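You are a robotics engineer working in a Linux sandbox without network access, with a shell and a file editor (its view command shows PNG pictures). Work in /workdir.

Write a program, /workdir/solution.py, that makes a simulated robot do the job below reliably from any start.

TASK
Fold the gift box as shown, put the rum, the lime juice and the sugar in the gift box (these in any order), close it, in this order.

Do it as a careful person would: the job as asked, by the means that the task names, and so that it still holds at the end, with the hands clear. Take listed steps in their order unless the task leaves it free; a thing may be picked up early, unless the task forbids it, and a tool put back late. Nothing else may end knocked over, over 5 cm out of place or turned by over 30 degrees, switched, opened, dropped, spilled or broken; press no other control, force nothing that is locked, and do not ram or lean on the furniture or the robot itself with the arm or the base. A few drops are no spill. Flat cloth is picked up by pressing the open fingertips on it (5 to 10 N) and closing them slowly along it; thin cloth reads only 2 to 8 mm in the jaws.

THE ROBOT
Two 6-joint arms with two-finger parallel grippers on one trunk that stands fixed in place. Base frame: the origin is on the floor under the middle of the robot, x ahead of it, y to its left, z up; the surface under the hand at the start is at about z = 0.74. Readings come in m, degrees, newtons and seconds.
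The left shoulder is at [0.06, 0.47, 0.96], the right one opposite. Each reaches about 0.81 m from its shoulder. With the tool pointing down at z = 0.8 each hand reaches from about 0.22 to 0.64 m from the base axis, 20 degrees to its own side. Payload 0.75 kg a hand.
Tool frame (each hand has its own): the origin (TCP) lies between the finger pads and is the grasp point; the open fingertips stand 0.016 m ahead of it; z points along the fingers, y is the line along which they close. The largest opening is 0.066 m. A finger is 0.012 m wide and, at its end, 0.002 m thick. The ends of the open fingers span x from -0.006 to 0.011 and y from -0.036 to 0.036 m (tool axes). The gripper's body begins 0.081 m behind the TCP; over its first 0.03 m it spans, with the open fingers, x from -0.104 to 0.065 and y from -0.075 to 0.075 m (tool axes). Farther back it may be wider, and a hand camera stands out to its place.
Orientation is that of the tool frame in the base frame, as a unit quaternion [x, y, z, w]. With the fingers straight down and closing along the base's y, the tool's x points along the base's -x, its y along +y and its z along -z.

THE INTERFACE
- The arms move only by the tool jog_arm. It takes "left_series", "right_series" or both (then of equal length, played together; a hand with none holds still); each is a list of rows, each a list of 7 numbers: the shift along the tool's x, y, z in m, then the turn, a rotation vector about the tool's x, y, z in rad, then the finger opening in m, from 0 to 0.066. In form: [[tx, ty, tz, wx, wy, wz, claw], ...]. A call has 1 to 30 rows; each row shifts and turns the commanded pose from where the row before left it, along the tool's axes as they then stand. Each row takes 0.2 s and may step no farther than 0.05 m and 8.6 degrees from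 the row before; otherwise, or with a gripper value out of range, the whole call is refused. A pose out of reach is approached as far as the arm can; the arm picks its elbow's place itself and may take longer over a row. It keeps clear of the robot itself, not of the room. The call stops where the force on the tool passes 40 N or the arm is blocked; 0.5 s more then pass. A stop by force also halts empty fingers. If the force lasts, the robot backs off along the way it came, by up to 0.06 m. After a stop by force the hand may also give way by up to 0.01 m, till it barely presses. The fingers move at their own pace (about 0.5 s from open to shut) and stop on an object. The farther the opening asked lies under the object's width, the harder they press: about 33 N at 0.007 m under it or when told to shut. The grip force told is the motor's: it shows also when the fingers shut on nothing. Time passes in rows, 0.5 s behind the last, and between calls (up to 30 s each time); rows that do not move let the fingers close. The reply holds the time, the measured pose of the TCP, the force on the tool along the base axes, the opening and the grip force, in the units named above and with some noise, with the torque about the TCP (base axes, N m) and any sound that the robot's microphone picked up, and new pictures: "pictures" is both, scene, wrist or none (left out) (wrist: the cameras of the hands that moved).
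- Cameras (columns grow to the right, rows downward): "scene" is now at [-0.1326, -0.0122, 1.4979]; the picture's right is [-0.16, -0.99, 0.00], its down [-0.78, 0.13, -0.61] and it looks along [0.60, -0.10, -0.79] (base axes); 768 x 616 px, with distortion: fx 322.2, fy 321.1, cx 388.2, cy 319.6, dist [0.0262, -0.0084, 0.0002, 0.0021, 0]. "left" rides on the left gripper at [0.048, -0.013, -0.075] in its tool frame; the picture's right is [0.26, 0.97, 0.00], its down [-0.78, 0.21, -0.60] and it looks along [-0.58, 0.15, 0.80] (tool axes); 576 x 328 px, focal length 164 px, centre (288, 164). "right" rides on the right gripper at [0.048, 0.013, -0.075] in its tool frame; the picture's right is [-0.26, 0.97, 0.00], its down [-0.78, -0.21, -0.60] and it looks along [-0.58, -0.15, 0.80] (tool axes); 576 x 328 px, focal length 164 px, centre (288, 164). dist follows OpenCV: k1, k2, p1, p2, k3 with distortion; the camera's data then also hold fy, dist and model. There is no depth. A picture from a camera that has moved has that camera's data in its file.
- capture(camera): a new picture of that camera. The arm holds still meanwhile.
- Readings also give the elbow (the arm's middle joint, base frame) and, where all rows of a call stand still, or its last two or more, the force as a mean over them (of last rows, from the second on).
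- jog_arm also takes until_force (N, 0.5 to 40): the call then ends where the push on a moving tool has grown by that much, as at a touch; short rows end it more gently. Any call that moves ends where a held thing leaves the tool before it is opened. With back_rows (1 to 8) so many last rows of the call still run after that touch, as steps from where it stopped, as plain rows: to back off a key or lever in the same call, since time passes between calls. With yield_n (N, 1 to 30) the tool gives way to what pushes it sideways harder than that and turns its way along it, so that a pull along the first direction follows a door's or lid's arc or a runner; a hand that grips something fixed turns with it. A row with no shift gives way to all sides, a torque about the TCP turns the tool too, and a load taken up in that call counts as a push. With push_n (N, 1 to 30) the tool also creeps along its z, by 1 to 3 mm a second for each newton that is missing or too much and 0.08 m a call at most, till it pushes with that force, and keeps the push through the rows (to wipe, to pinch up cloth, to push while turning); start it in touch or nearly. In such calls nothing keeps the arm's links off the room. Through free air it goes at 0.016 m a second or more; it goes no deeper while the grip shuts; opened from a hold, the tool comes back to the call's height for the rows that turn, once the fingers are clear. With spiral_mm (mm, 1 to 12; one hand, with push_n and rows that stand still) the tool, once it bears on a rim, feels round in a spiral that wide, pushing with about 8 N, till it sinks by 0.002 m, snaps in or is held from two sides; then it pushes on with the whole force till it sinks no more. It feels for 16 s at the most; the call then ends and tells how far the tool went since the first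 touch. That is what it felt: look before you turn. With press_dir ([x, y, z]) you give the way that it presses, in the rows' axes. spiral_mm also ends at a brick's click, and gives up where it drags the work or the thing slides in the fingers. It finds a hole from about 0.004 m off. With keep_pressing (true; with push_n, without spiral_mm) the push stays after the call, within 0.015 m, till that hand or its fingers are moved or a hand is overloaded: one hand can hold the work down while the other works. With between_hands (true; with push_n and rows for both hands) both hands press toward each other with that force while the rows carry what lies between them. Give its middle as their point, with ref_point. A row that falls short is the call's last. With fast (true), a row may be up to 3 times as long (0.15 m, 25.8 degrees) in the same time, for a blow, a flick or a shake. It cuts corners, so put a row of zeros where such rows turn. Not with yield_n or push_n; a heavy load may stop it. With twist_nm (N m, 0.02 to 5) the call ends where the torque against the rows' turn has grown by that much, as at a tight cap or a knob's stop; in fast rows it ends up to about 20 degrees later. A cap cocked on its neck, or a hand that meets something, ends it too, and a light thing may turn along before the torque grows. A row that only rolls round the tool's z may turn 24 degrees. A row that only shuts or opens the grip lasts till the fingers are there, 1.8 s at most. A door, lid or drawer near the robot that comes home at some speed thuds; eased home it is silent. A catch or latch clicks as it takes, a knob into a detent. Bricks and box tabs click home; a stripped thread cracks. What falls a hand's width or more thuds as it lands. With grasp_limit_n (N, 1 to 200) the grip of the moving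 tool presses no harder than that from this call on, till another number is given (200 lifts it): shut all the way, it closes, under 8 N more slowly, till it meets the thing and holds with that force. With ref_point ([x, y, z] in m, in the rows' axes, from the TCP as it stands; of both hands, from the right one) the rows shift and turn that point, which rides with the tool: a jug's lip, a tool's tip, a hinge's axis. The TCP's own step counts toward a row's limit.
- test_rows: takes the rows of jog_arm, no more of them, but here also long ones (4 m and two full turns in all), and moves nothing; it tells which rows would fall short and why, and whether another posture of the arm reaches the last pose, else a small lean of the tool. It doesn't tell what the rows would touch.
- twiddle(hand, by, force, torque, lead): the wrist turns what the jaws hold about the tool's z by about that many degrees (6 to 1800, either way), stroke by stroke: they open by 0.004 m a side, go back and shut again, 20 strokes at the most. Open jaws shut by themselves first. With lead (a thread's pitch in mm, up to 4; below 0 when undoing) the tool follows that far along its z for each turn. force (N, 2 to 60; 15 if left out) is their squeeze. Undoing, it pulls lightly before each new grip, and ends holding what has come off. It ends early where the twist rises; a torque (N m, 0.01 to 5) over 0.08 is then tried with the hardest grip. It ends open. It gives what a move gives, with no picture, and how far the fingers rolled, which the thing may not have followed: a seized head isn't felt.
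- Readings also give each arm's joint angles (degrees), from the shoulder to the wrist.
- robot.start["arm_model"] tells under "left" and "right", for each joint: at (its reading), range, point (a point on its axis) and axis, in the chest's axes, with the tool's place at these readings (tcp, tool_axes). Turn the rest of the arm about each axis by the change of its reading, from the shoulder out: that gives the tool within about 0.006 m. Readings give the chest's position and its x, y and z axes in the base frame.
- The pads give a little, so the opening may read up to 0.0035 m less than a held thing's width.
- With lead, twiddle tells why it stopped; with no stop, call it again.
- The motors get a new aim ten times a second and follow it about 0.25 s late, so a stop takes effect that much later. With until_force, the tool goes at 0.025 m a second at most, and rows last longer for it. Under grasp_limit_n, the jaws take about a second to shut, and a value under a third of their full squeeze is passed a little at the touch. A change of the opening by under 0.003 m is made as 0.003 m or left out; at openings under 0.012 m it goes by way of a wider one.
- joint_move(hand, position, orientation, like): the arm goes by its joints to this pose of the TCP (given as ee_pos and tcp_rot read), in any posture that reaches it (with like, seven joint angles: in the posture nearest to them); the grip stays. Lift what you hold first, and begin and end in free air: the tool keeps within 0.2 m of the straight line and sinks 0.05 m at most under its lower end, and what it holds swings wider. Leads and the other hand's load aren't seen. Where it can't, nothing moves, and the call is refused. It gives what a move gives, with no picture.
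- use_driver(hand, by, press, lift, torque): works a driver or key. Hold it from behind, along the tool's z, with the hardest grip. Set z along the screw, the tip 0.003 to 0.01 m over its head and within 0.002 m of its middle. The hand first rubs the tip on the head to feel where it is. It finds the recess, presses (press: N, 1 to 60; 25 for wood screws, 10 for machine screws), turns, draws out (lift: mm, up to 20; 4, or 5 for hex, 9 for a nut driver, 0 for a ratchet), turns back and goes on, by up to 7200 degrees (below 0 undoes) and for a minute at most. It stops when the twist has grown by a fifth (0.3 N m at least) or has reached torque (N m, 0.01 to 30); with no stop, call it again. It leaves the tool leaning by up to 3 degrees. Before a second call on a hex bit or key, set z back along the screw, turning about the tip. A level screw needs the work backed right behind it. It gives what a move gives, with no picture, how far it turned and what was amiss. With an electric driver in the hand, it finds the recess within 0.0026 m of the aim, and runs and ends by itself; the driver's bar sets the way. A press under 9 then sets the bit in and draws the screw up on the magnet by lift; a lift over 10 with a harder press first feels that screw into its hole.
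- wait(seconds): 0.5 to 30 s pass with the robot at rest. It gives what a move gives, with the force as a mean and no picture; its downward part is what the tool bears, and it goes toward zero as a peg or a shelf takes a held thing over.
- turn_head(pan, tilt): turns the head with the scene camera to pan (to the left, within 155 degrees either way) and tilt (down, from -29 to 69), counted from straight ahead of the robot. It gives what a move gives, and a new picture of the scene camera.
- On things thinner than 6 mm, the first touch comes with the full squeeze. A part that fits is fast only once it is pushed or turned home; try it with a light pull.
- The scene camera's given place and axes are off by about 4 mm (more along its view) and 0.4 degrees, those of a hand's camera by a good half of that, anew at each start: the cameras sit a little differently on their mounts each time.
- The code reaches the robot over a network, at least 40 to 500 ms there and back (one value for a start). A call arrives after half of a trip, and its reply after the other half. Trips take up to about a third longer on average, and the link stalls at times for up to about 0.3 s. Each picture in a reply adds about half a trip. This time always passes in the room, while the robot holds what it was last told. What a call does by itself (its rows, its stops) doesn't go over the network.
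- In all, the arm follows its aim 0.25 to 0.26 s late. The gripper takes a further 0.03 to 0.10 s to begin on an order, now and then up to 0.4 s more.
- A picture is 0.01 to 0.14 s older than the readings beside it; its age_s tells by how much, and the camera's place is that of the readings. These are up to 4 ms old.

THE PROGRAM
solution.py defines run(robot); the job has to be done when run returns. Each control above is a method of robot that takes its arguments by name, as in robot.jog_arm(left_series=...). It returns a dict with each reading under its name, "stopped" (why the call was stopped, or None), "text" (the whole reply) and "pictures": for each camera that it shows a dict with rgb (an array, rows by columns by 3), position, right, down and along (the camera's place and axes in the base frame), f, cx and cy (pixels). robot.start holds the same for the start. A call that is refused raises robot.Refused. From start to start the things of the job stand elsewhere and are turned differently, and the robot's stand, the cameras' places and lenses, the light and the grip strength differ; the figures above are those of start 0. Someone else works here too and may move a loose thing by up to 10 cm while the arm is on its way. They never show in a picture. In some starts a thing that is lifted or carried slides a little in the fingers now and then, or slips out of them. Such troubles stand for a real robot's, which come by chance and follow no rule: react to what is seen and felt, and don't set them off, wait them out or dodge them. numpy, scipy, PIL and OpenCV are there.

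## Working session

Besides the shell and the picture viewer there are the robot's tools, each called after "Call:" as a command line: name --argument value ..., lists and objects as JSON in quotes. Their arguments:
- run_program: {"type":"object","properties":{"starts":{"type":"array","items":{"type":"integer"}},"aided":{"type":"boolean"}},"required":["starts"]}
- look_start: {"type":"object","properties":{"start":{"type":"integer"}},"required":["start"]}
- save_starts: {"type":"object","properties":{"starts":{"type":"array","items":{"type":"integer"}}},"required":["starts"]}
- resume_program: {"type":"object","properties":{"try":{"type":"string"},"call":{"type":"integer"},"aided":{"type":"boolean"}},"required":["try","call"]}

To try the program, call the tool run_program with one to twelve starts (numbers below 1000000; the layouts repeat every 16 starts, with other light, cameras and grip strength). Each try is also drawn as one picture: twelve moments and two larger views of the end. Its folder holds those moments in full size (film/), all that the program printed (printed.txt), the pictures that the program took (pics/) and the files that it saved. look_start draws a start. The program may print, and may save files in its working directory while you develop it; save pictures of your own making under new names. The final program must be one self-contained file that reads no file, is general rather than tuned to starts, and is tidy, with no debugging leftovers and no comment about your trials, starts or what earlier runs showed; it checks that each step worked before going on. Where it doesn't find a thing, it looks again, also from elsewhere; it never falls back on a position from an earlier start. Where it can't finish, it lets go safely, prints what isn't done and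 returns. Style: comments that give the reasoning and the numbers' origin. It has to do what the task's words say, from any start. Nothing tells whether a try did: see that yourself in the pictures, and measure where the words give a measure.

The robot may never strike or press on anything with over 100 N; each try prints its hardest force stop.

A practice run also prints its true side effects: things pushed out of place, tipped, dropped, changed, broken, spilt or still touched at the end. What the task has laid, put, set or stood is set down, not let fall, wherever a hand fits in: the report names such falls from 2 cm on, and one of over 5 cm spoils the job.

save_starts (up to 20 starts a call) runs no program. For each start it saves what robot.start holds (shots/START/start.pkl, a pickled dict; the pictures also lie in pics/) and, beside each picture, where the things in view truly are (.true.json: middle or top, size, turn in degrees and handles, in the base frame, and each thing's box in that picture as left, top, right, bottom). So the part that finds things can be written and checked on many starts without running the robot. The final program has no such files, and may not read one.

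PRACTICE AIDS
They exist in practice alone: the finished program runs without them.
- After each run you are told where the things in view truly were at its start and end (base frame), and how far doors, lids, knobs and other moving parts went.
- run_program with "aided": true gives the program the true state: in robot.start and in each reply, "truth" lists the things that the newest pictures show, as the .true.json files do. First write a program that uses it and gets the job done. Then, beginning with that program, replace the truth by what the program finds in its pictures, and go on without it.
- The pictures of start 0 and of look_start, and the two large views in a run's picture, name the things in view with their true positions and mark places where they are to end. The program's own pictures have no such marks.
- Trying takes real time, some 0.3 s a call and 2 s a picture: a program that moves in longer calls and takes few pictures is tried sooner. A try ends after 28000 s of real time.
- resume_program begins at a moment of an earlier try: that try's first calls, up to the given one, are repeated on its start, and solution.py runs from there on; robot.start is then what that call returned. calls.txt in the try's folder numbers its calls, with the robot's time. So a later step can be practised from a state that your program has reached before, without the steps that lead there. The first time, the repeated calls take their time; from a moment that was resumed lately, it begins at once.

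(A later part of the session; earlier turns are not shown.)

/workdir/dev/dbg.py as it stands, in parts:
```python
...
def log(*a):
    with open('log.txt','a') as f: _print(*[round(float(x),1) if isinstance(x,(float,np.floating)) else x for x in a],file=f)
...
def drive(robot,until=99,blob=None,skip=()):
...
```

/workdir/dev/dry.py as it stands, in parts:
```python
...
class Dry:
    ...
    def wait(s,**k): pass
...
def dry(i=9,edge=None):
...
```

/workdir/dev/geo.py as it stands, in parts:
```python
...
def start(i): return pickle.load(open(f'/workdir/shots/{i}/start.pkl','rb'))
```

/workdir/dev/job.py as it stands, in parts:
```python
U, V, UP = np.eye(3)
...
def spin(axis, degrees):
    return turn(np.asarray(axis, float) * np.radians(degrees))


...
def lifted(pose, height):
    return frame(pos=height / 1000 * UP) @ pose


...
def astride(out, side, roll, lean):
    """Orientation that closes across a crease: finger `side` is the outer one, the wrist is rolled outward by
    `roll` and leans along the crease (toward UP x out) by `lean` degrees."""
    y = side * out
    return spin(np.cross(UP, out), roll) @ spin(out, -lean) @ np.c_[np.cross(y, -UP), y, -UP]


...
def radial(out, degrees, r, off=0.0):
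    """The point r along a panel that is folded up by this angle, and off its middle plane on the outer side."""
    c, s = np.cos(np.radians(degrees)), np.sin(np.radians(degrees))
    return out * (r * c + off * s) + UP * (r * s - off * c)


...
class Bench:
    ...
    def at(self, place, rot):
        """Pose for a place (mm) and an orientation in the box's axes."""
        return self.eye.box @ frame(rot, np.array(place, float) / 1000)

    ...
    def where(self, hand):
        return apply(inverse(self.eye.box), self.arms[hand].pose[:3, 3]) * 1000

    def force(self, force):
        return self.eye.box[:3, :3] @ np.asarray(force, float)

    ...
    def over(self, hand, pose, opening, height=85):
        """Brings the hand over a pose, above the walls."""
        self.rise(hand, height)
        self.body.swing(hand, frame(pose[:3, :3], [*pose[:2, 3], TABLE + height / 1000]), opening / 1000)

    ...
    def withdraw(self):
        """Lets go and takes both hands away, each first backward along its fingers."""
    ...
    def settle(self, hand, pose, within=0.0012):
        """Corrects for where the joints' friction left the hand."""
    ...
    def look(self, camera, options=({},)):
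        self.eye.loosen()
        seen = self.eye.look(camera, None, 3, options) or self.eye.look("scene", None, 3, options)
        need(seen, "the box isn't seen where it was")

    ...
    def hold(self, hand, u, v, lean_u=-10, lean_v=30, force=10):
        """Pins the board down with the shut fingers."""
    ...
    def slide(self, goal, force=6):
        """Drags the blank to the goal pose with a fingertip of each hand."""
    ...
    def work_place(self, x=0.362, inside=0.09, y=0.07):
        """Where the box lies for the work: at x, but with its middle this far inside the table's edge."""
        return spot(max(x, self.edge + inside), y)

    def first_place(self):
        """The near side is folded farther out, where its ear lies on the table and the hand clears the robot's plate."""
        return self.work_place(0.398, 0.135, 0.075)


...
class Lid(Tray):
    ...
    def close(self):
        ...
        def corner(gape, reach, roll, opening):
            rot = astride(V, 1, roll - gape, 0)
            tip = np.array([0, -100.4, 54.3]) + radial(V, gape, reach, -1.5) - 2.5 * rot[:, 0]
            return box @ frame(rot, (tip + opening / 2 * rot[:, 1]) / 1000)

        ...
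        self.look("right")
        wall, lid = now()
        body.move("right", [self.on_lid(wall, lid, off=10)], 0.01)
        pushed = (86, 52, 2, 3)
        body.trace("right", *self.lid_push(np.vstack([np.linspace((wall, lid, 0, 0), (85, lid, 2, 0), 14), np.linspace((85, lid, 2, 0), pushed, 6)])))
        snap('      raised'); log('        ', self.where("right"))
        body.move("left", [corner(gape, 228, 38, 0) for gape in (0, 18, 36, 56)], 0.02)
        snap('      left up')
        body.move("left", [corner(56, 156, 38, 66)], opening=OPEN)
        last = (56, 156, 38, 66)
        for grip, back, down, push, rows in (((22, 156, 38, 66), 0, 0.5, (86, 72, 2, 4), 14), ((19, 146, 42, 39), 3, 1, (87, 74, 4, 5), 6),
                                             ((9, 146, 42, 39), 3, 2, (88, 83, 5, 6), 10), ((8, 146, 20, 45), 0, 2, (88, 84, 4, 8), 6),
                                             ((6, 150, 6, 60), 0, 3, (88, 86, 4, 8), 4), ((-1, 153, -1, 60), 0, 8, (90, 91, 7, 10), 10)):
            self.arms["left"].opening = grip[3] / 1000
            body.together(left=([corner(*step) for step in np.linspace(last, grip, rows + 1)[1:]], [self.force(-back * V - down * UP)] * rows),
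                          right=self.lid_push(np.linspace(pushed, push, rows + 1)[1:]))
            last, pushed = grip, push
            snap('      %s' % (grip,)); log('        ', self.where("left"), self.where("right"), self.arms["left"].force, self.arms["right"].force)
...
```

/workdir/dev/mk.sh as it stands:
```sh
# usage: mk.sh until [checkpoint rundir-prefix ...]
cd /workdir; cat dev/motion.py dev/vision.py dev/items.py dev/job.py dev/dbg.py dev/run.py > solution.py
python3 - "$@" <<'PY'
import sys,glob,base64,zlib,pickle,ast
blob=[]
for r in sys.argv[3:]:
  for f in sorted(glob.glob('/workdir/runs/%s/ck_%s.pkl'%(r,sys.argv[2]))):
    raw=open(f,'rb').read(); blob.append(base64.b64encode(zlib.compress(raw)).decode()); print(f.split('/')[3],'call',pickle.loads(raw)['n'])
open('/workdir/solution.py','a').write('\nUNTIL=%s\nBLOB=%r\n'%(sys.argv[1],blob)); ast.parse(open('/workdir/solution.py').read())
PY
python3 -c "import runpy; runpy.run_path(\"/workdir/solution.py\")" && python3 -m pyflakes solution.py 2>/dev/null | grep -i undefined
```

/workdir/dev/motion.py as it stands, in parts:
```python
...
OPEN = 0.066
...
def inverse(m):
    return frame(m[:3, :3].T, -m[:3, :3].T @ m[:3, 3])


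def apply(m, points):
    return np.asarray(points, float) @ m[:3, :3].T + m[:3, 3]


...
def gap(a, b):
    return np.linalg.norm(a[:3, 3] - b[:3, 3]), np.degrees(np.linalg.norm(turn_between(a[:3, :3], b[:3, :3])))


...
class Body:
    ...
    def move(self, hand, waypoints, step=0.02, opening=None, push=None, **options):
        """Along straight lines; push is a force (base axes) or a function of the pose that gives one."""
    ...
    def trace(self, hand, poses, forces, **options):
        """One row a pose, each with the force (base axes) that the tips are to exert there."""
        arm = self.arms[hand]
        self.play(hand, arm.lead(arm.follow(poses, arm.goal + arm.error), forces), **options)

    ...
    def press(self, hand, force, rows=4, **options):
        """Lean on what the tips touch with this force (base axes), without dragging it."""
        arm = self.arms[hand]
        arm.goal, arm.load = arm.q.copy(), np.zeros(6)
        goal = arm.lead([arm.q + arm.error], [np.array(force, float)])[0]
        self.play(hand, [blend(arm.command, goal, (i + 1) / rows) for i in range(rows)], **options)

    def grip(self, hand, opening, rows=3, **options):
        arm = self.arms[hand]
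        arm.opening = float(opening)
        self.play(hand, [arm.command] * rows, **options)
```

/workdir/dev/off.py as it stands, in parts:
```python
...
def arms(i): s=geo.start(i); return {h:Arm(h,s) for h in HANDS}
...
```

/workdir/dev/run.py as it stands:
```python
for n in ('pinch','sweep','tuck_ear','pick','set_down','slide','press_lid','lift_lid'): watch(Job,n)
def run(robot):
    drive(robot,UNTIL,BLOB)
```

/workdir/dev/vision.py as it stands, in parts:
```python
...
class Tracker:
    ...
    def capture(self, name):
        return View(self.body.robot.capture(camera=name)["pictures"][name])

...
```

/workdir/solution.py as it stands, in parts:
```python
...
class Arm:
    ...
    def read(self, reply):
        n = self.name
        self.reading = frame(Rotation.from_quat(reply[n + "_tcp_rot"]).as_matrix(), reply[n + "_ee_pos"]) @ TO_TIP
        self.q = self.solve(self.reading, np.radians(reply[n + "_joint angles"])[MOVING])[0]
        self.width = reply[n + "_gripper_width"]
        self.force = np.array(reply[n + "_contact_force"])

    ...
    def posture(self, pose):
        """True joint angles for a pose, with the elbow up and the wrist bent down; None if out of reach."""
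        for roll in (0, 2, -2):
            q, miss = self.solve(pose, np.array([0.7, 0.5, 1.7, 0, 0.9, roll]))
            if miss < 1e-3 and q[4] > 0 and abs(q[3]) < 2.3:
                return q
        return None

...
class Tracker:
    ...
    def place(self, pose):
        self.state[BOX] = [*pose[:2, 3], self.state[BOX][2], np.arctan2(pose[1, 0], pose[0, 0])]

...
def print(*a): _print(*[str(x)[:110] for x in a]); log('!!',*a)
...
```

```bash
cd /workdir; sed -i "s/'press_lid',//" dev/run.py; sed -n 617,619p dev/job.py; python3 - <<'EOF'
import sys; sys.argv=['x']; sys.path.insert(0,'dev')
import dry
from dry import *
j=dry(2); j.eye.place(j.work_place()); a=j.arms['left']
for gape,reach in ((0,228),(36,228),(56,228),(56,156),(22,156)):
    rot = astride(V, 1, 38 - gape, 0); tip = np.array([0, -100.4, 54.3]) + radial(V, gape, reach, -1.5)
    print(gape,reach,np.degrees(a.posture(j.at(tip,rot))))
EOF
sh dev/mk.sh 21 21 '090_*' >/dev/null; echo "TRIES=1" >> solution.py
```

```text
        body.trace("right", *self.lid_push(np.vstack([np.linspace((wall, lid, 0, 0), (85, lid, 2, 0), 14), np.linspace((85, lid, 2, 0), pushed, 6)])))
        snap('      raised'); log('        ', self.where("right"))
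        body.move("left", [corner(gape, 228, 38, 0) for gape in (0, 18, 36, 56)], 0.02)
0 228 [ 23.2  24.5 119.5  64.7  38.8 -30.3]
36 228 [43.5 20.2 84.5  1.5 74.  43. ]
56 228 [ 53.5  45.   33.6 -11.7 115.6  49.7]
56 156 [ 55.9  60.6  15.1 -11.4 118.9  51.6]
22 156 [42.3 24.7 94.6 15.3 50.9 33.6]
```

```bash
cd /workdir; python3 - <<'EOF'
p='dev/job.py'; s=open(p).read()
s=s.replace("rot = astride(V, 1, roll - gape, 0)","rot = astride(V, 1, max(roll - gape, -4), 0)")
s=s.replace("for gape in (0, 18, 36, 56)]","for gape in (0, 18, 36, 52)]").replace("corner(56, 156, 38, 66)","corner(52, 162, 38, 66)").replace("last = (56, 156, 38, 66)","last = (52, 162, 38, 66)")
open(p,'w').write(s)
EOF
python3 dev/dry.py 9 2 | grep -i -e close -e start; sh dev/mk.sh 21 21 '090_*'; echo "TRIES=1" >> solution.py
```

```text
start 9
close the box              hands 76 table 46 plate 17 -card -425 straight 66 J5 31 limit 20[take_front:186/carry:192] lid 1[close:617] 
start 2
close the box              hands 76 table 46 plate 41 -card -449 straight 61 J5 33 limit 18[take_front:186/carry:192] lid 1[close:617] 
090_start10 call 818
090_start3 call 775
090_start4 call 595
090_start6 call 597
090_start7 call 590
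090_start8 call 554
```

Call:
resume_program --try "090_start4" --call 595 --aided true

```text
start 4: the program ran to its end; ended at 1373 s after 45 calls; force stops 0; side effects: none; picture: runs/091_start4/film.png
truly, at the start (base frame, m): gift box middle [0.354, 0.116, 0.741], turned -160.0 degrees; rum middle [0.667, 0.346, 0.751], turned 132.0 degrees; gift box inside top [0.354, 0.115, 0.743], turned -160.0 degrees; lime juice middle [0.549, -0.358, 0.75], turned 116.0 degrees; sugar middle [0.424, -0.319, 0.751], turned -66.0 degrees; gift box front wall middle [0.312, 0.232, 0.741], turned to -0.0 degrees (shut 90.0, open 0.0); gift box wall top middle [0.301, 0.26, 0.741], turned to -0.0 degrees (shut 90.0, open 0.0); gift box right side middle [0.242, 0.076, 0.741], turned to 0.0 degrees (shut 90.0, open 0.0); gift box right front ear middle [0.201, 0.191, 0.741], turned to -0.0 degrees (shut 90.0, open 0.0); gift box inner wall middle [0.291, 0.288, 0.741], turned to 0.0 degrees (shut 90.0, open 0.0); gift box left side middle [0.465, 0.157, 0.741], turned to 0.0 degrees (shut 90.0, open 0.0); gift box left front ear middle [0.423, 0.272, 0.741], turned to -0.0 degrees (shut 90.0, open 0.0); gift box back wall middle [0.396, 0.0, 0.741], turned to -0.0 degrees (shut 90.0, open 0.0); gift box right lid wing middle [0.336, -0.151, 0.741], turned to 0.0 degrees (shut 90.0, open 0.0); gift box right back ear middle [0.284, -0.039, 0.741], turned to 0.0 degrees (shut 90.0, open 0.0); gift box lid flap middle [0.474, -0.217, 0.741], turned to 0.0 degrees (shut 90.0, open 0.0)
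truly, at the end (base frame, m): gift box middle [0.367, 0.066, 0.741], turned -179.0 degrees; rum middle [0.41, 0.083, 0.754], turned -179.0 degrees; gift box inside top [0.368, 0.064, 0.743], turned -179.0 degrees; lime juice middle [0.323, 0.078, 0.753], turned -175.0 degrees; sugar middle [0.366, 0.006, 0.754], turned 1.0 degrees; gift box wall top middle [0.365, 0.16, 0.795], turned to 81.8 degrees (shut 90.0, open 0.0); gift box front wall middle [0.365, 0.163, 0.768], turned to 89.5 degrees (shut 90.0, open 0.0); gift box inner wall middle [0.365, 0.156, 0.769], turned to 97.4 degrees (shut 90.0, open 0.0); gift box lid middle [0.368, 0.059, 0.791], turned to 94.3 degrees (shut 90.0, open 0.0); gift box right side middle [0.276, 0.064, 0.768], turned to 89.6 degrees (shut 90.0, open 0.0); gift box right lid wing middle [0.281, 0.06, 0.77], turned to 89.7 degrees (shut 90.0, open 0.0); gift box left side middle [0.459, 0.068, 0.768], turned to 89.6 degrees (shut 90.0, open 0.0); gift box left lid wing middle [0.452, 0.064, 0.77], turned to 98.3 degrees (shut 90.0, open 0.0)
truly, parts that move: gift box front wall turns from 90 (shut) to 0 (open) degrees: -0 at the start, -0.1 to 90.4 on the way, 89.5 at the end; gift box wall top turns from 90 (shut) to 0 (open) degrees: -0 at the start, -0 to 97.3 on the way, 81.8 at the end; gift box right side turns from 90 (shut) to 0 (open) degrees: 0 at the start, 0 to 161.3 on the way, 89.6 at the end; gift box right front ear turns from 90 (shut) to 0 (open) degrees: -0 at the start, -78.8 to 137.6 on the way, 89.6 at the end; gift box inner wall turns from 90 (shut) to 0 (open) degrees: 0 at the start, 0 to 109.9 on the way, 97.4 at the end; gift box left side turns from 90 (shut) to 0 (open) degrees: 0 at the start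, -0.1 to 161.1 on the way, 89.6 at the end; gift box left front ear turns from 90 (shut) to 0 (open) degrees: -0 at the start, -78.4 to 138.5 on the way, 89.6 at the end; gift box back wall turns from 90 (shut) to 0 (open) degrees: -0 at the start, -1.5 to 90.5 on the way, 87.8 at the end
```

```bash
cd /workdir; cut -c1-220 runs/091*/log.txt
```

```text
== 21 close the box
      width left 58.5
      look #599 left 53 61 1.5 True err [-1.4  2.3] 0.0 | FW90 WT82 IW97 fFE90 fBE86 nBE99 fS89 nS89 fW99 nW90 BW46 box(367 -14 741 y89 t0) rum(353 29 754 y-91 t0) lime(354 -57 753 y-88 t0) sugar(428 -18 754 y89 t0) | es
      width left 8.4
      look #607 left 104 141 1.0 True err [-3.1 -1.3] -0.1 | box(367 72 741 y1 t0) rum(410 88 754 y-179 t0) lime(323 84 753 y-176 t0) sugar(366 11 754 y1 t0) | est/true fBE 100/86
      look #610 right 62 127 1.0 True err [-2.1 -1.9] 0.2 | FL80 LID42 box(367 71 741 y1 t0) rum(410 87 754 y-179 t0) lime(323 83 753 y-176 t0) sugar(366 10 754 y1 t0) | est/true fBE 100/86
      raised #613 t1320 fBE89 LID57 BW81 box(368 71 741 y1 t0) sugar(366 11 754 y1 t0)
         [  5.7 -92.2  65.1]
      left up #615 t1324 
      (22, 156, 38, 66) #618 t1329 nBE90 LID73 BW86
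         [  1.5  75.9 105.8] [  1.5 -88.9  64. ] [ 9.1 -7.9 -1.8] [-7.  -7.9  3. ]
      (19, 146, 42, 39) #620 t1331 FL99 LID76 box(368 65 741 y1 t0) rum(410 82 754 y-179 t0) lime(323 77 753 y-176 t0) sugar(366 5 754 y1 t0)
         [ 1.2 55.1 96.6] [ -0.7 -85.8  62.4] [1.8 0.1 4.2] [-6.7 -7.8  3.1]
      (9, 146, 42, 39) #622 t1335 LID85 box(367 64 741 y1 t0) rum(410 80 754 y-179 t0) lime(323 76 753 y-176 t0) sugar(366 3 754 y1 t0)
         [ 0.6 59.6 67.4] [ -0.5 -82.5  60.6] [ 1.4 -1.   4.8] [-7.4 -7.7  2.6]
      (8, 146, 20, 45) #624 t1337 FL91 box(367 66 741 y1 t0) rum(409 83 754 y-179 t0) lime(323 79 753 y-175 t0) sugar(366 6 754 y1 t0)
         [ 0.4 68.2 68.3] [ -0.5 -83.3  57.5] [-7.4  7.4  0.7] [-2.  -3.9  4.6]
      (6, 150, 6, 60) #626 t1339 LID89
         [ 0.4 81.  67.4] [ -0.8 -84.1  56.6] [-8.3  8.5  0.6] [-6.4 -7.5  3.2]
      (-1, 153, -1, 60) #628 t1342 FL86 LID94 BW88
         [-2.2 86.  50.9] [ -0.7 -81.1  54.5] [-1.4 -1.  19.3] [-4.9 -7.8  5.2]
      right off #632 t1348 rum(410 83 754 y-179 t0) lime(323 78 753 y-175 t0)
      parked #637 t1360 
      look #639 scene 239 285 0.5 True err [-2.7  2.3] 0.4 |  | est/true FL 77/86
   end #640 t1371 
```

```bash
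cd /workdir; for s in 3 10 4; do echo "#### $s"; sed -n '/== 3 /,/== 5 /p' runs/090_start$s/log.txt | grep -v -e width -e 'after pinch' | sed 's/box(.*t[0-9]*)//; s/  */ /g' | cut -c1-150 | head -75; done
```

```text
#### 3
== 3 fold the near side
 look #97 scene 347 350 1.2 True err [ 0.6 -0.7] 0.1 | | est/true 
 after slide #98 t212 
 look #105 left 59 65 0.8 True err [0.5 0. ] -0.4 | | est/true 
 inner [-83. 74.3 4.6] [-144.2 75.1 4.2]
 outer [-91.1 75.6 8.6] [-151.5 76.7 1.7]
 slid [-83.5 75.2 8.3] [-145.1 76.3 1.9]
 set [-84.3 76.3 4.7] [-145. 76.4 1.3] 2.6 -0.55 [-5.6 4.1 22. ]
 set [-84.2 76.4 4.2] [-144.9 76.4 1.3] 2.6 -0.15 [-8.3 4.8 21. ]
 shut [-88.1 76.7 4.1] [-144.6 76.7 1.2] 56.6
 rolled [-100.1 81.1 5.6] [-117.3 80.9 19.7] [-5.1 4.7 6.6] 22.2
 roll #120 t262 
 look #127 left 92 105 0.6 True err [0.6 0.8] -0.4 | | est/true 
 look #130 left 54 66 0.3 True err [0.2 0.6] -0.6 | | est/true 
 inner [-85.9 75.3 4.4] [-146.4 75.2 4. ]
 outer [-93. 76.4 8.1] [-153.1 76.7 1.5]
 slid [-83.7 75. 8.4] [-144.9 75.7 1.8]
 set [-84.5 76. 4.5] [-144.9 76. 1.3] 2.8 -0.30 [-5.4 4.8 20.8]
 set [-84.3 76. 4.4] [-145. 76. 1.2] 2.8 -0.32 [-4.6 2.8 22.9]
 set [-84.3 76. 4.1] [-144.7 76. 1.2] 2.8 0.03 [-7.4 2.9 22.1]
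 shut [-86.6 76.5 4.2] [-144.6 76.1 1.3] 58.1
 rolled [-105.2 81.9 6.9] [-114.8 81.6 14.9] [-0.9 2.2 2.5] 12.5
 roll #145 t306 
 look #152 left 92 104 0.5 True err [0.1 0.6] -0.5 | | est/true 
 look #155 left 54 65 0.3 True err [0. 1.1] -0.7 | | est/true 
 inner [-84.3 75.7 4.1] [-144.8 75. 3.9]
 outer [-93.4 76. 7.9] [-153.5 76.3 1.5]
 slid [-83.7 74.9 8.1] [-145. 75.1 1.5]
 set [-84.3 75.4 4. ] [-145. 75.5 1.3] 2.0 -0.56 [-7.5 5.3 22.1]
 set [-84.3 75.4 4. ] [-145. 75.5 2. ] 2.0 0.10 [-7.4 5.2 22.4]
 shut [-84.2 75.6 3.9] [-144.7 75.9 1.4] 60.5
 rolled [-103.7 80.5 6.2] [-117.6 80.1 18.2] [-7. 6.2 4.1] 18.3
 roll #168 t347 
 look #175 left 91 103 0.5 True err [0.1 1.5] -0.6 | | est/true 
 look #178 left 59 64 0.3 True err [-0.3 1.4] -0.8 | | est/true 
 inner [-85.5 74.8 4.3] [-145.6 74.7 4. ]
 outer [-92.2 76.4 7.9] [-152.4 76.5 1.4]
 slid [-83.6 74.8 8.2] [-144.8 75. 1.6]
 set [-84.6 75.3 4.1] [-145. 75.2 1.1] 2.6 -0.26 [-6.4 5.6 21.3]
 set [-84.5 75.2 4. ] [-144.9 75.2 1.2] 2.6 -0.10 [-5.4 4. 24. ]
 shut [-84.6 75.4 3.9] [-145. 75.4 1. ] 60.5
 rolled [-96. 77.9 6. ] [-116.9 77.5 22.9] [-6.2 6.2 4.5] 26.9
 roll #191 t388 
 look #198 left 92 104 0.5 True err [0.8 1.5] -0.6 | | est/true 
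 look #201 left 56 64 0.3 True err [0.6 1.4] -0.8 | | est/true 
 inner [-85.6 74.9 4.3] [-146.4 74.2 4. ]
 outer [-92.6 76.4 8. ] [-153.1 76.8 1.6]
 slid [-83.2 73.9 8.2] [-144.9 74.8 1.7]
 set [-84.2 75.2 4.3] [-145. 75.2 1.5] 2.6 -0.13 [-6.7 4.6 20.8]
 shut [-85.2 75.6 4.3] [-144.8 75.5 1.3] 59.7
 rolled [-98.4 79. 5.9] [-118.6 78.7 22.5] [-3.9 5. 5.4] 26.1
 roll #214 t428 
 look #221 left 93 105 0.4 True err [0.7 1.8] -0.6 | | est/true 
!! fold the near side: the side doesn't stand
 FAILED #222 t437 
 FAILED left #223 t437 
 FAILED right #224 t437 
 look #232 scene 345 350 0.5 True err [ 0.8 -0.3] -0.3 | | est/true 
 after slide #233 t459 
 look #239 left 91 104 0.7 True err [0.6 1. ] -0.5 | | est/true 
 look #242 left 55 63 0.4 True err [0.3 0.8] -0.8 | | est/true 
 inner [-84.2 75.5 4.5] [-145. 75.7 4.2]
 outer [-92.2 76.2 8.3] [-152.6 77. 1.5]
 slid [-83.2 74.1 8.8] [-144.8 75.2 2. ]
 set [-83.7 74.7 4.3] [-144.5 74.9 1.4] 2.6 -0.17 [-6.9 4.7 20.8]
 shut [-85.3 75.2 4.4] [-144.5 75.3 1.5] 59.3
 rolled [-95.1 79.1 5.4] [-116.8 78.8 22.7] [-4.9 5.6 6.1] 27.7
 roll #255 t508 
 look #262 left 92 103 1.5 True err [0.8 1.9] -0.7 | | est/true 
 look #265 left 54 64 0.5 True err [0.5 1. ] -1.0 | | est/true 
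 inner [-84.4 75.3 4.3] [-144.9 75.6 4.2]
 outer [-92.6 77.2 7.8] [-152.8 77.2 1.6]
 slid [-83.7 75. 7.9] [-144.9 75.8 1.7]
 set [-84.5 76.3 4.5] [-145. 76. 1.5] 2.6 -0.17 [-5.7 4.1 19.5]
 shut [-86. 76.6 4. ] [-144.8 76.4 1. ] 58.9
#### 10
== 3 fold the near side
 look #96 scene 355 355 3.6 True err [ 6.4 -3.3] -0.2 | | est/true 
 look #110 scene 353 353 2.8 True err [ 6.2 -2.8] -0.5 | | est/true 
 look #124 scene 350 350 2.1 True err [ 6.3 -3.8] -0.2 | | est/true 
 look #138 scene 349 349 2.0 True err [ 6.3 -3.4] 0.0 | | est/true 
!! fold the near side: the blank doesn't slide to its place
 FAILED #139 t250 
 look #145 scene 349 349 0.3 True err [ 6.4 -3.4] -0.0 | | est/true 
 look #159 scene 349 349 1.8 True err [ 6.9 -3.8] -0.6 | | est/true 
 after slide #160 t285 
 look #166 left 92 92 0.7 True err [ 5.1 -3.1] -0.7 | | est/true 
 look #169 left 61 63 0.4 True err [ 4.6 -3.5] -0.8 | | est/true 
 inner [-86.6 76.2 3.1] [-147. 76.6 2.8]
 outer [-91.7 77.1 6.8] [-152.4 77.7 0.2]
 slid [-82.9 75. 6.6] [-144.5 75.5 0.3]
 set [-84. 75.8 3.3] [-144.5 75.8 0.2] 2.5 -0.41 [-5.1 4.7 20.2]
 set [-83.8 75.8 3.2] [-144.5 75.8 0.7] 2.5 0.23 [-8. 7.8 23.4]
 shut [-84. 76.1 3.3] [-144.4 76.3 0.5] 60.4
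 rolled [-104.4 80.6 5.8] [-118. 80.5 17.4] [-7.5 5.7 4.5] 17.9
 roll #184 t327 
 look #191 left 93 93 0.5 True err [ 6.1 -2.2] 0.1 | | est/true 
 look #194 left 62 62 0.4 True err [ 5.2 -2.5] -0.0 | | est/true 
 inner [-85.1 76.9 3.2] [-145. 77.2 2.9]
 outer [-93.3 77.6 6.6] [-153.2 78. 0.4]
 slid [-83.2 75.5 6.7] [-144.6 76.4 0.5]
 set [-84.1 76.2 3.1] [-144.6 76.5 0.3] 2.7 -0.02 [-7.9 8.5 22.4]
 shut [-84.2 76.3 3.2] [-144.3 76.7 0.2] 60.2
 rolled [-99.3 80. 4.7] [-119.9 80. 21.7] [-8.1 7.2 5.6] 26.8
 roll #206 t358 
 look #213 left 93 94 0.5 True err [ 5.9 -0.2] 0.2 | | est/true 
 look #216 left 60 61 0.5 True err [ 4.8 -1.6] -0.1 | | est/true 
 inner [-85.9 77.4 3.3] [-145.8 78. 3.5]
 outer [-93.4 77.1 6.6] [-153.6 77.5 0.4]
 slid [-83.2 74.9 6.4] [-144.6 75.4 0.5]
 set [-83.9 75.3 3.5] [-144.6 75.8 1.1] 2.3 0.04 [-7. 6.3 21.4]
 shut [-84. 75.5 3.5] [-144.4 76.4 1.3] 60.4
 rolled [-101.7 79.3 5.9] [-116.2 79.2 18.4] [-9.4 8.4 3.8] 19.2
 roll #230 t391 
 look #237 left 93 93 0.6 True err [ 4.7 -1.4] -0.1 | | est/true 
 look #240 left 59 62 0.3 True err [ 4.4 -1.7] -0.2 | | est/true 
 inner [-84.1 76.3 3.6] [-143.9 77. 3.4]
 outer [-93.8 76.7 6.5] [-153.9 77.3 0.4]
 slid [-83. 73.6 6.7] [-144.3 74.5 0.5]
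 set [-83.9 74.5 3.6] [-144.4 74.7 0.7] 2.9 0.17 [-7.3 6.6 20.1]
 shut [-83.9 74.7 3.5] [-144. 75.3 0.8] 60.2
 rolled [-99.2 77.6 4.8] [-116.7 77.7 19.4] [-6.1 6.6 6.7] 22.8
 roll #252 t422 
 look #259 left 92 93 0.4 True err [ 4.6 -1.5] -0.2 | | est/true 
 look #262 left 60 63 0.3 True err [ 4.4 -1.9] -0.3 | | est/true 
 inner [-86.2 75.6 3.2] [-146.4 76.5 2.9]
 outer [-92.6 78.1 6.7] [-153. 78.5 0.5]
 slid [-83. 74.3 6.7] [-144.5 75.1 0.6]
 set [-84.1 75.3 3.4] [-144.8 75.4 0.4] 2.6 -0.14 [-5.8 6.2 22.2]
 shut [-84.3 75.6 3.4] [-144.5 76. 0.5] 60.2
 rolled [-95.5 77.3 4.9] [-119.3 77.3 24.4] [-4.7 5. 8.5] 30.8
 roll #275 t454 nS3 
 look #282 left 93 93 1.3 True err [ 5.9 -1.4] -0.0 | | est/true 
!! fold the near side: the side doesn't stand
 FAILED #283 t461 
 FAILED left #284 t461 
 FAILED right #285 t461 
 look #293 scene 349 349 0.4 True err [ 5.3 -2.3] -0.1 | | est/true 
 after slide #294 t478 
 look #300 left 91 91 0.6 True err [ 5.2 -1.7] -0.2 | | est/true 
 look #303 left 59 61 0.3 True err [ 4.7 -1.2] -0.3 | | est/true 
 inner [-86. 75.4 3.4] [-146.2 75.8 2.8]
 outer [-93.5 77.3 6.8] [-153.8 77.9 0.4]
 slid [-83.4 75. 6.9] [-144.3 74.9 0.7]
 set [-84.2 75.6 3.2] [-145. 75.4 0.4] 2.6 -0.04 [-5.8 5.5 20. ]
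 shut [-84.6 75.9 3.3] [-144.4 75.7 0.3] 59.9
 rolled [-93.2 74.9 4.8] [-131.4 75.1 36.8] [-11.6 9.5 16.4] 49.8
 roll #315 t517 nS46 
 look #322 left 88 88 0.6 True err [ 5.7 -1.4] -0.3 | | est/true 
 look #326 left 92 93 0.2 True err [ 5.7 -1.8] -0.3 | | est/true 
 swept #331 t542 nFE-71 nBE-71 nS160 
#### 4
== 3 fold the near side
 look #91 scene 349 351 1.1 True err [-2. 2.6] -0.1 | | est/true 
 after slide #92 t179 
 look #99 left 62 62 0.3 True err [-3.1 2.6] -0.4 | | est/true 
 inner [-84.7 75.1 3.6] [-144.7 76.4 2.9]
 outer [-91.6 77.7 7.9] [-151.9 78.3 1.2]
 slid [-82.8 75.9 7.4] [-144.2 77.1 1.1]
 set [-83.9 76.2 3.6] [-144.5 77. 1.4] 2.0 -0.09 [-8. 6.5 22.6]
 shut [-84.1 76.2 3.4] [-144.4 77.3 1.3] 60.3
 rolled [-91.6 76.8 5.2] [-129.9 77.4 37.9] [-12. 9.2 18.9] 50.4
 roll #111 t221 nS43
 look #118 left 88 92 0.8 True err [-2.8 2.3] -0.2 | | est/true 
 look #122 left 93 96 0.2 True err [-2.5 2. ] -0.3 | | est/true 
 swept #127 t250 nFE-73 fBE2 nBE-73 nS160 
 lag 6.4 [-21.7 49.8 18.9] [-11.8 12. 21.8]
 swept #129 t252 nFE-78 nBE-78
 lag 3.1 [-20.2 50.3 15.6] [-3.4 0.1 23.4]
 after sweep left near side 168 8 0 #133 t258 nFE-42 nBE-42 nS92
 look #135 left 75 94 0.5 True err [-2.1 2.2] 0.5 | | est/true 
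 end #136 t261 
== 4 fold the far side
 look #152 scene 387 398 0.8 True err [-2.7 2.9] 0.4 | | est/true 
 after slide #153 t296 
 look #160 left 145 154 1.1 True err [-2.4 0.2] 0.7 | | est/true 
 inner [82.7 73.9 3.7] [143. 74. 3.4]
 outer [90.5 73.1 6.9] [150.1 73.2 0.5]
 slid [82.2 73.8 7.5] [143.7 73.5 1.2]
 set [82.1 74. 3.6] [143.5 73.8 0.7] 2.8 0.09 [ 16.5 -10.4 13.2]
 shut [81.9 73.9 3.2] [143.1 73.7 0.6] 61.2
 rolled [85.1 77.8 5.3] [110.3 77.7 24.7] [ 2.2 -3.6 -0.1] 31.8
 roll #172 t337 fS10 
 look #180 left 105 118 1.4 True err [-1.7 1.5] 0.3 | | est/true 
 look #184 left 138 174 1.0 True err [-2.6 -0.2] -0.1 | | est/true 
 inner [83.3 75.8 3.6] [143.9 75.4 3.1]
 outer [89.1 73.7 7.8] [148.4 73.9 0.8]
 slid [82.3 74.4 7.6] [143.2 74.4 1.1]
 set [81.4 74.2 3.5] [142.5 74. 0.7] 2.6 -0.13 [10.2 -5.6 11.9]
 shut [81.2 74.2 3.3] [142.4 74. 0.5] 61.2
 rolled [86.2 77.8 6.8] [123.1 77.8 36.1] [13.6 -8.7 3.5] 47.1
 roll #198 t390 fS51 
 look #206 left 107 115 2.3 True err [-1. 1.5] 0.9 | | est/true fS 18/22
 look #210 left 133 165 0.7 True err [-2.4 2.4] 1.0 | | est/true 
 swept #215 t427 fFE-21 fBE-21 fS144 
 lag 10.7 [25. 45.6 25.5] [ 5.2 2.4 19. ]
 swept #217 t429 fFE-32 fBE-32 fS148
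 lag 8.5 [23.4 46.1 23.2] [ 5.6 2.4 16. ]
 swept #219 t430 fFE-67 fBE-67 fS158 
 lag 4.3 [20.5 46.3 19.1] [15.7 -8.2 14.3]
 swept #221 t432 fFE-77 fBE-77 fS161 
 lag 1.1 [17.7 47.1 15.9] [16.8 -8.8 18.4]
 after sweep left far side 168 10 20 #225 t439 fFE-41 fBE-41 fS94
 look #227 left 96 127 1.6 True err [-2.7 0.7] 0.2 | | est/true 
 end #228 t441 
== 5 tuck the front ears
```

```bash
cd /workdir; for s in 1 2 3 4 6 7 8 10; do echo "#### $s: $(sed -n '/== 3 /,/== 5 /p' runs/090_start$s/log.txt | grep -e '==' -e ' shut' -e ' rolled' -e 'after pinch' -e 'after sweep' | awk '/==/{printf "\n  %s ", $5} /shut/{printf "[%s>", $NF} /rolled/{printf "%s", $NF} /after pinch/{x=""; for(i=1;i<=NF;i++) if($i ~ /^[nf]S/) x=$i; printf " %s] ", x} /after sweep/{x=""; for(i=1;i<=NF;i++) if($i ~ /^[nf]S/) x=$i; printf "sweep %s ", x}')"; done; grep -n "grasp_force\|grip" runs/090_start3/calls.txt | head -3; python3 -c "import mujoco" 
```

```text
#### 1: 
  near [57.9>49.5 nS16] sweep nS91 
  far [62.3>26.4 ] 
  front 
#### 2: 
  near [60.2>49.5 nS18] sweep nS92 
  far [61.5>24.8 ] [61.0>49.0 fS17] [57.0>42.8 fS29] sweep  sweep  [45.7>45.7 fS30] 
  front 
#### 3: 
  near [56.6>22.2 ] [58.1>12.5 ] [60.5>18.3 ] [60.5>26.9 ] [59.7>26.1 ] [59.3>27.7 ] [58.9>24.6 ] [60.5>49.1 nS20] sweep nS95 
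  far [61.6>14.8 ] [61.2>32.8 ] [61.2>44.5 fS24] sweep fS93 
  front 
#### 4: 
  near [60.3>50.4 nS18] sweep nS92 
  far [61.2>31.8 ] [61.2>47.1 fS22] sweep fS94 
  front 
#### 6: 
  near [60.5>25.5 ] [60.4>49.3 nS19] sweep nS88 
  far [57.4>0.0 ] [62.2>45.9 fS21] sweep fS91 
  front 
#### 7: 
  near [59.8>49.8 nS14] sweep nS93 
  far [58.7>25.9 ] [61.1>45.1 fS23] sweep fS93 
  front 
#### 8: 
  near [60.4>50.2 nS17] sweep nS90 
  far [61.7>39.6 ] [61.4>42.9 fS23] sweep fS92 
  front 
#### 10: 
  near [60.4>17.9 ] [60.2>26.8 ] [60.4>19.2 ] [60.2>22.8 ] [60.2>30.8 ] [59.9>49.8 nS18] sweep nS90 
  far [61.8>12.7 ] [61.2>17.5 ] [60.8>43.4 fS25] sweep fS92 
  front 
```

```bash
cd /workdir; cat > dev/exp.py <<'EOF'
import json
def trial(self, su, hover, squeeze, down, inward, opening, rate, upto=16):
    hand, arm, body = "left", self.arms["left"], self.body
    out, side, edge = su * U, 1, np.array([su * 144.7, 74, 0])
    rot = lambda tilt: spin(np.cross(UP, out), tilt) @ astride(out, side, 0, 0)
    pose = lambda place, tilt: self.at(place - side * opening / 2 * rot(tilt)[:, 1], rot(tilt))
    tip = lambda finger: apply(inverse(self.eye.box) @ arm.pose, finger * side * arm.width / 2 * V) * 1000
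    if self.where(hand)[2] > 60: self.over(hand, pose(edge, 0), opening, 75)
    body.move(hand, [pose(edge + 12 * out + 35 * UP, 0)], 0.012, opening=opening / 1000, grasp_limit_n=200)
    self.look(hand)
    name = 'gift box ' + ('left' if su > 0 else 'right') + ' side'
    rest = self.robot.T[name]['now']
    opening = arm.width * 1000
    def touch(place, tilt, force):
        body.move(hand, [pose(place, tilt)], 0.003, push=-3 * UP)
        body.press(hand, -force * UP, 3)
    self.settle(hand, pose(edge + 1 * out + 10 * UP, 0))
    touch(edge + 1 * out + 2 * UP, 0, 6)
    board = tip(-1)[2]
    body.move(hand, [pose(edge + 7 * out + 8 * UP, 6)], 0.004)
    touch(edge + 7 * out - UP, 6, 6)
    table = tip(1)[2]
    body.move(hand, [pose(edge - 2 * out + table * UP, 6)], 0.002, push=self.force(-2 * UP - 4 * out))
    level, trim = np.degrees(np.arcsin((board - table - hover) / opening)), 0.0
    for _ in range(4):
        body.move(hand, [pose(tip(1) * [1, 1, 0] + (table + hover) * UP, level + trim)] * 2, push=self.force(-down * UP - 2 * out))
        miss = level - np.degrees(np.arcsin((tip(-1) - tip(1))[2] / opening))
        if abs(miss) < 0.25:
            break
        trim += miss
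    body.press(hand, self.force(-down * UP - inward * out), 1)
    w0 = arm.width * 1000
    body.grip(hand, 0, 6, grasp_limit_n=squeeze)
    rec = dict(su=su, hover=hover, squeeze=squeeze, down=down, inward=inward, opening=w0, rate=rate, rest=rest, board=board, table=table, level=level, miss=miss, shut=arm.width * 1000, tips=[*tip(-1), *tip(1)], w=[], path=[], F=[list(arm.force)])
    if arm.width > 0.048:
        pivot, opening = tip(-1), arm.width * 1000
        for a, b in ((0, upto / 2), (upto / 2, upto)):
            angles = np.linspace(a, b, round((b - a) / rate) + 1)[1:]
            body.trace(hand, [pose(pivot + 2 * np.sin(np.radians(t)) * UP + radial(out, t - level, opening), level + trim - t) for t in angles],
                       [self.force(-UP * down * (1 - t / 150) - inward * out) for t in angles])
            rec['w'].append(arm.width * 1000); rec['path'].append([*tip(-1), *tip(1)]); rec['F'].append(list(arm.force))
            if arm.width < 0.045: break
        if arm.width > 0.045:
            self.robot.capture(camera=hand); rec['angle'] = self.robot.T[name]['now']
            self.robot.wait(seconds=2); rec['w'].append(arm.width * 1000)
            self.robot.capture(camera=hand); rec['angle2'] = self.robot.T[name]['now']
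    body.move(hand, [lifted(arm.aim, 6)] * 2, opening=min(OPEN, arm.width + 0.006), grasp_limit_n=200)
    body.grip(hand, OPEN, 1)
    body.move(hand, [self.at([*self.where(hand)[:2], 35], rot(0))], 0.012)
    open('trials.json', 'a').write(json.dumps(rec) + '\n')

def run(robot):
    job = drive(robot, 2)
    rng = np.random.default_rng(int(abs(robot.start['left_ee_pos'][1]) * 1e5))
    for su in (-1, 1):
        try:
            job.slide(job.first_place() if su < 0 else job.work_place(inside=0.055, y=0.085))
        except Stop as e: print(e)
        job.hold("right", -su * 10, -85, -su * 8, force=15)
        for k in range(12):
            try:
                if gap(job.eye.box, job.first_place() if su < 0 else job.work_place(inside=0.055, y=0.085))[0] > 0.035: log('drifted'); break
                trial(job, su, float(rng.choice([-0.3, 0.2, 0.7])), float(rng.choice([7, 11, 16, 22])), float(rng.choice([9, 14, 19])), float(rng.choice([-3, 0, 4, 8])),
                      float(rng.choice([57, 61, 65])), float(rng.choice([1.3, 2.7, 4])))
            except Stop as e:
                print(e); job.withdraw(); job.hold("right", -su * 10, -85, -su * 8, force=15)
        job.withdraw()
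EOF
cat dev/motion.py dev/vision.py dev/items.py dev/job.py dev/dbg.py dev/exp.py > solution.py; python3 -c "import runpy; runpy.run_path('solution.py')"; sed -n '/== 3 /,/FAILED/p' runs/090_start10/log.txt | cut -c1-200 | head; sed -n '/== 2 /,/== 3/p' runs/090_start10/log.txt | cut -c1-200 | tail -5
```

```text
== 3 fold the near side
      look #96 scene 355 355 3.6 True err [ 6.4 -3.3] -0.2 | box(416 78 742 y-7 t0) | est/true 
      look #110 scene 353 353 2.8 True err [ 6.2 -2.8] -0.5 | box(410 76 742 y-5 t0) | est/true 
      look #124 scene 350 350 2.1 True err [ 6.3 -3.8] -0.2 | box(405 77 742 y-4 t0) | est/true 
      look #138 scene 349 349 2.0 True err [ 6.3 -3.4] 0.0 | box(404 75 742 y-4 t0) | est/true 
!! fold the near side: the blank doesn't slide to its place
   FAILED #139 t250 
   after pick right lime juice #70 t115 lime(515 -305 750 y28 t0)
   after set_down right lime juice #78 t129 lime(533 -475 750 y28 t0)
      item lime juice 0.82 [ 534. -480.] 28.5
   end #82 t133 
== 3 fold the near side
```

Call:
run_program --starts '[1,3,4,6,7,10,11,12,13,14,15,2]' --aided true

```text
start 1: the program ran to its end; ended at 1151 s after 712 calls; force stops 8, the hardest at 46 N; side effects: none; picture: runs/092_start1/film.png
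truly, at the start (base frame, m): gift box middle [0.311, 0.087, 0.741], turned -170.0 degrees; rum middle [0.401, 0.343, 0.751], turned 69.0 degrees; gift box inside top [0.311, 0.086, 0.743], turned -170.0 degrees; lime juice middle [0.532, -0.341, 0.75], turned 23.0 degrees; sugar middle [0.294, -0.395, 0.751], turned 91.0 degrees; gift box lid flap middle [0.376, -0.262, 0.741], turned to 0.0 degrees (shut 90.0, open 0.0); gift box lid middle [0.355, -0.15, 0.741], turned to 0.0 degrees (shut 90.0, open 0.0); gift box right lid wing middle [0.249, -0.173, 0.741], turned to 0.0 degrees (shut 90.0, open 0.0); gift box right side middle [0.195, 0.066, 0.741], turned to 0.0 degrees (shut 90.0, open 0.0); gift box left lid wing middle [0.462, -0.134, 0.741], turned to 0.0 degrees (shut 90.0, open 0.0); gift box front wall middle [0.288, 0.208, 0.741], turned to -0.0 degrees (shut 90.0, open 0.0); gift box back wall middle [0.333, -0.034, 0.741], turned to -0.0 degrees (shut 90.0, open 0.0); gift box right front ear middle [0.173, 0.186, 0.741], turned to -0.0 degrees (shut 90.0, open 0.0); gift box wall top middle [0.283, 0.238, 0.741], turned to -0.0 degrees (shut 90.0, open 0.0); gift box left side middle [0.427, 0.109, 0.741], turned to 0.0 degrees (shut 90.0, open 0.0); gift box right back ear middle [0.217, -0.055, 0.741], turned to 0.0 degrees (shut 90.0, open 0.0)
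truly, at the end (base frame, m): gift box middle [0.35, 0.066, 0.741], turned -176.0 degrees; rum middle [0.41, 0.436, 0.751], turned 69.0 degrees; gift box inside top [0.35, 0.064, 0.743], turned -176.0 degrees; lime juice middle [0.529, -0.483, 0.75], turned 23.0 degrees; sugar middle [0.314, -0.44, 0.751], turned 92.0 degrees; gift box lid flap middle [0.373, -0.288, 0.742], turned to 0.2 degrees (shut 90.0, open 0.0); gift box inner wall middle [0.338, 0.248, 0.742], turned to -0.1 degrees (shut 90.0, open 0.0); gift box wall top middle [0.34, 0.219, 0.742], turned to 0.3 degrees (shut 90.0, open 0.0); gift box front wall middle [0.342, 0.189, 0.742], turned to 0.0 degrees (shut 90.0, open 0.0); gift box right lid wing middle [0.258, -0.186, 0.742], turned to 0.1 degrees (shut 90.0, open 0.0); gift box lid middle [0.365, -0.175, 0.741], turned to -0.0 degrees (shut 90.0, open 0.0); gift box right front ear middle [0.226, 0.18, 0.75], turned to -0.0 degrees (shut 90.0, open 0.0); gift box left front ear middle [0.459, 0.195, 0.749], turned to -0.0 degrees (shut 90.0, open 0.0); gift box left lid wing middle [0.473, -0.172, 0.742], turned to 0.2 degrees (shut 90.0, open 0.0); gift box right back ear middle [0.241, -0.064, 0.75], turned to -0.0 degrees (shut 90.0, open 0.0); gift box back wall middle [0.358, -0.057, 0.741], turned to -0.0 degrees (shut 90.0, open 0.0)
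truly, parts that move: gift box lid flap turns from 90 (shut) to 0 (open) degrees: 0 at the start, 0 to 0.3 on the way, 0.2 at the end; gift box lid turns from 90 (shut) to 0 (open) degrees: 0 at the start, -0.5 to 0.1 on the way, -0 at the end; gift box right lid wing turns from 90 (shut) to 0 (open) degrees: 0 at the start, 0 to 0.2 on the way, 0.1 at the end; gift box right side turns from 90 (shut) to 0 (open) degrees: 0 at the start, 0 to 36.3 on the way, 17.7 at the end; gift box left lid wing turns from 90 (shut) to 0 (open) degrees: 0 at the start, 0 to 0.4 on the way, 0.2 at the end; gift box front wall turns from 90 (shut) to 0 (open) degrees: -0 at the start, -0.1 to 0.1 on the way, 0 at the end; gift box back wall turns from 90 (shut) to 0 (open) degrees: -0 at the start, -0.1 to 0.4 on the way, -0 at the end; gift box right front ear turns from 90 (shut) to 0 (open) degrees: -0 at the start, -0 to -0 on the way, -0 at the end
stopped in row 1 (left hand): the force on the tool passed its limit at 42 N (the readings are from after the 
stopped in row 2 (left hand): the force on the tool passed its limit at 46 N (the readings are from after the 
stopped in row 5 (left hand): the force on the tool passed its limit at 45 N (the readings are from after the 
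stopped in row 1 (left hand): the force on the tool passed its limit at 41 N (the readings are from after the 
stopped in row 2 (left hand): the force on the tool passed its limit at 41 N (the readings are from after the 
stopped in row 1 (left hand): the force on the tool passed its limit at 40 N (the readings are from after the 
stopped in row 1 (left hand): the force on the tool passed its limit at 40 N (the readings are from after the 
stopped in row 1 (left hand): the force on the tool passed its limit at 40 N (the readings are from after the

start 3: the program ran to its end; ended at 1446 s after 718 calls; force stops 9, the hardest at 48 N; side effects: none; picture: runs/092_start3/film.png
truly, at the start (base frame, m): gift box middle [0.406, 0.18, 0.741], turned -170.0 degrees; rum middle [0.437, 0.473, 0.751], turned 61.0 degrees; gift box inside top [0.406, 0.178, 0.743], turned -170.0 degrees; lime juice middle [0.546, -0.368, 0.75], turned 36.0 degrees; sugar middle [0.319, -0.218, 0.751], turned -130.0 degrees; gift box right lid wing middle [0.343, -0.08, 0.741], turned to 0.0 degrees (shut 90.0, open 0.0); gift box lid middle [0.448, -0.058, 0.741], turned to 0.0 degrees (shut 90.0, open 0.0); gift box right back ear middle [0.311, 0.039, 0.741], turned to 0.0 degrees (shut 90.0, open 0.0); gift box right side middle [0.29, 0.159, 0.741], turned to 0.0 degrees (shut 90.0, open 0.0); gift box lid flap middle [0.468, -0.169, 0.741], turned to 0.0 degrees (shut 90.0, open 0.0); gift box front wall middle [0.384, 0.301, 0.741], turned to -0.0 degrees (shut 90.0, open 0.0); gift box back wall middle [0.428, 0.059, 0.741], turned to -0.0 degrees (shut 90.0, open 0.0); gift box right front ear middle [0.268, 0.28, 0.741], turned to -0.0 degrees (shut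 90.0, open 0.0); gift box wall top middle [0.379, 0.331, 0.741], turned to -0.0 degrees (shut 90.0, open 0.0); gift box left side middle [0.522, 0.201, 0.741], turned to 0.0 degrees (shut 90.0, open 0.0); gift box inner wall middle [0.374, 0.36, 0.741], turned to -0.0 degrees (shut 90.0, open 0.0)
truly, at the end (base frame, m): gift box middle [0.345, 0.078, 0.741], turned -172.0 degrees; rum middle [0.437, 0.473, 0.751], turned 61.0 degrees; gift box inside top [0.345, 0.077, 0.743], turned -172.0 degrees; lime juice middle [0.532, -0.465, 0.75], turned 38.0 degrees; sugar middle [0.321, -0.459, 0.751], turned -129.0 degrees; gift box inner wall middle [0.321, 0.259, 0.742], turned to -0.1 degrees (shut 90.0, open 0.0); gift box lid flap middle [0.392, -0.273, 0.742], turned to 0.1 degrees (shut 90.0, open 0.0); gift box wall top middle [0.325, 0.23, 0.742], turned to 0.2 degrees (shut 90.0, open 0.0); gift box front wall middle [0.329, 0.201, 0.742], turned to 0.1 degrees (shut 90.0, open 0.0); gift box left front ear middle [0.446, 0.215, 0.747], turned to 0.0 degrees (shut 90.0, open 0.0); gift box right front ear middle [0.214, 0.185, 0.75], turned to -0.1 degrees (shut 90.0, open 0.0); gift box right lid wing middle [0.27, -0.179, 0.742], turned to 0.1 degrees (shut 90.0, open 0.0); gift box lid middle [0.377, -0.161, 0.741], turned to -0.0 degrees (shut 90.0, open 0.0); gift box left lid wing middle [0.484, -0.15, 0.742], turned to 0.1 degrees (shut 90.0, open 0.0); gift box left side middle [0.462, 0.094, 0.747], turned to 12.5 degrees (shut 90.0, open 0.0); gift box right side middle [0.229, 0.063, 0.75], turned to 18.8 degrees (shut 90.0, open 0.0)
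truly, parts that move: gift box right lid wing turns from 90 (shut) to 0 (open) degrees: 0 at the start, 0 to 0.2 on the way, 0.1 at the end; gift box lid turns from 90 (shut) to 0 (open) degrees: 0 at the start, -0.6 to 0.1 on the way, -0 at the end; gift box right back ear turns from 90 (shut) to 0 (open) degrees: 0 at the start, 0 to 0.4 on the way, 0.1 at the end; gift box right side turns from 90 (shut) to 0 (open) degrees: 0 at the start, 0 to 38.4 on the way, 18.8 at the end; gift box lid flap turns from 90 (shut) to 0 (open) degrees: 0 at the start, 0 to 0.3 on the way, 0.1 at the end; gift box front wall turns from 90 (shut) to 0 (open) degrees: -0 at the start, -0.1 to 0.4 on the way, 0.1 at the end; gift box back wall turns from 90 (shut) to 0 (open) degrees: -0 at the start, -0.1 to 0.5 on the way, -0 at the end; gift box right front ear turns from 90 (shut) to 0 (open) degrees: -0 at the start, -0.1 to 0.1 on the way, -0.1 at the end
stopped in row 1 (left hand): the force on the tool passed its limit at 48 N (the readings are from after the 
stopped in row 1 (left hand): the force on the tool passed its limit at 42 N (the readings are from after the 
stopped in row 2 (left hand): the force on the tool passed its limit at 47 N (the readings are from after the 
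stopped in row 2 (left hand): the force on the tool passed its limit at 46 N (the readings are from after the 
stopped in row 2 (left hand): the force on the tool passed its limit at 40 N (the readings are from after the 
stopped in row 1 (left hand): the force on the tool passed its limit at 41 N (the readings are from after the 
stopped in row 1 (left hand): the force on the tool passed its limit at 40 N (the readings are from after the 
stopped in row 1 (left hand): the force on the tool passed its limit at 40 N (the readings are from after the 
stopped in row 1 (left hand): the force on the tool passed its limit at 43 N (the readings are from after the

start 4: the program ran to its end; ended at 1240 s after 708 calls; force stops 6, the hardest at 44 N; side effects: none; picture: runs/092_start4/film.png
truly, at the start (base frame, m): gift box middle [0.354, 0.116, 0.741], turned -160.0 degrees; rum middle [0.667, 0.346, 0.751], turned 132.0 degrees; gift box inside top [0.354, 0.115, 0.743], turned -160.0 degrees; lime juice middle [0.549, -0.358, 0.75], turned 116.0 degrees; sugar middle [0.424, -0.319, 0.751], turned -66.0 degrees; gift box front wall middle [0.312, 0.232, 0.741], turned to -0.0 degrees (shut 90.0, open 0.0); gift box wall top middle [0.301, 0.26, 0.741], turned to -0.0 degrees (shut 90.0, open 0.0); gift box right side middle [0.242, 0.076, 0.741], turned to 0.0 degrees (shut 90.0, open 0.0); gift box right front ear middle [0.201, 0.191, 0.741], turned to -0.0 degrees (shut 90.0, open 0.0); gift box inner wall middle [0.291, 0.288, 0.741], turned to 0.0 degrees (shut 90.0, open 0.0); gift box left side middle [0.465, 0.157, 0.741], turned to 0.0 degrees (shut 90.0, open 0.0); gift box left front ear middle [0.423, 0.272, 0.741], turned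 to -0.0 degrees (shut 90.0, open 0.0); gift box back wall middle [0.396, 0.0, 0.741], turned to -0.0 degrees (shut 90.0, open 0.0); gift box right lid wing middle [0.336, -0.151, 0.741], turned to 0.0 degrees (shut 90.0, open 0.0); gift box right back ear middle [0.284, -0.039, 0.741], turned to 0.0 degrees (shut 90.0, open 0.0); gift box lid flap middle [0.474, -0.217, 0.741], turned to 0.0 degrees (shut 90.0, open 0.0)
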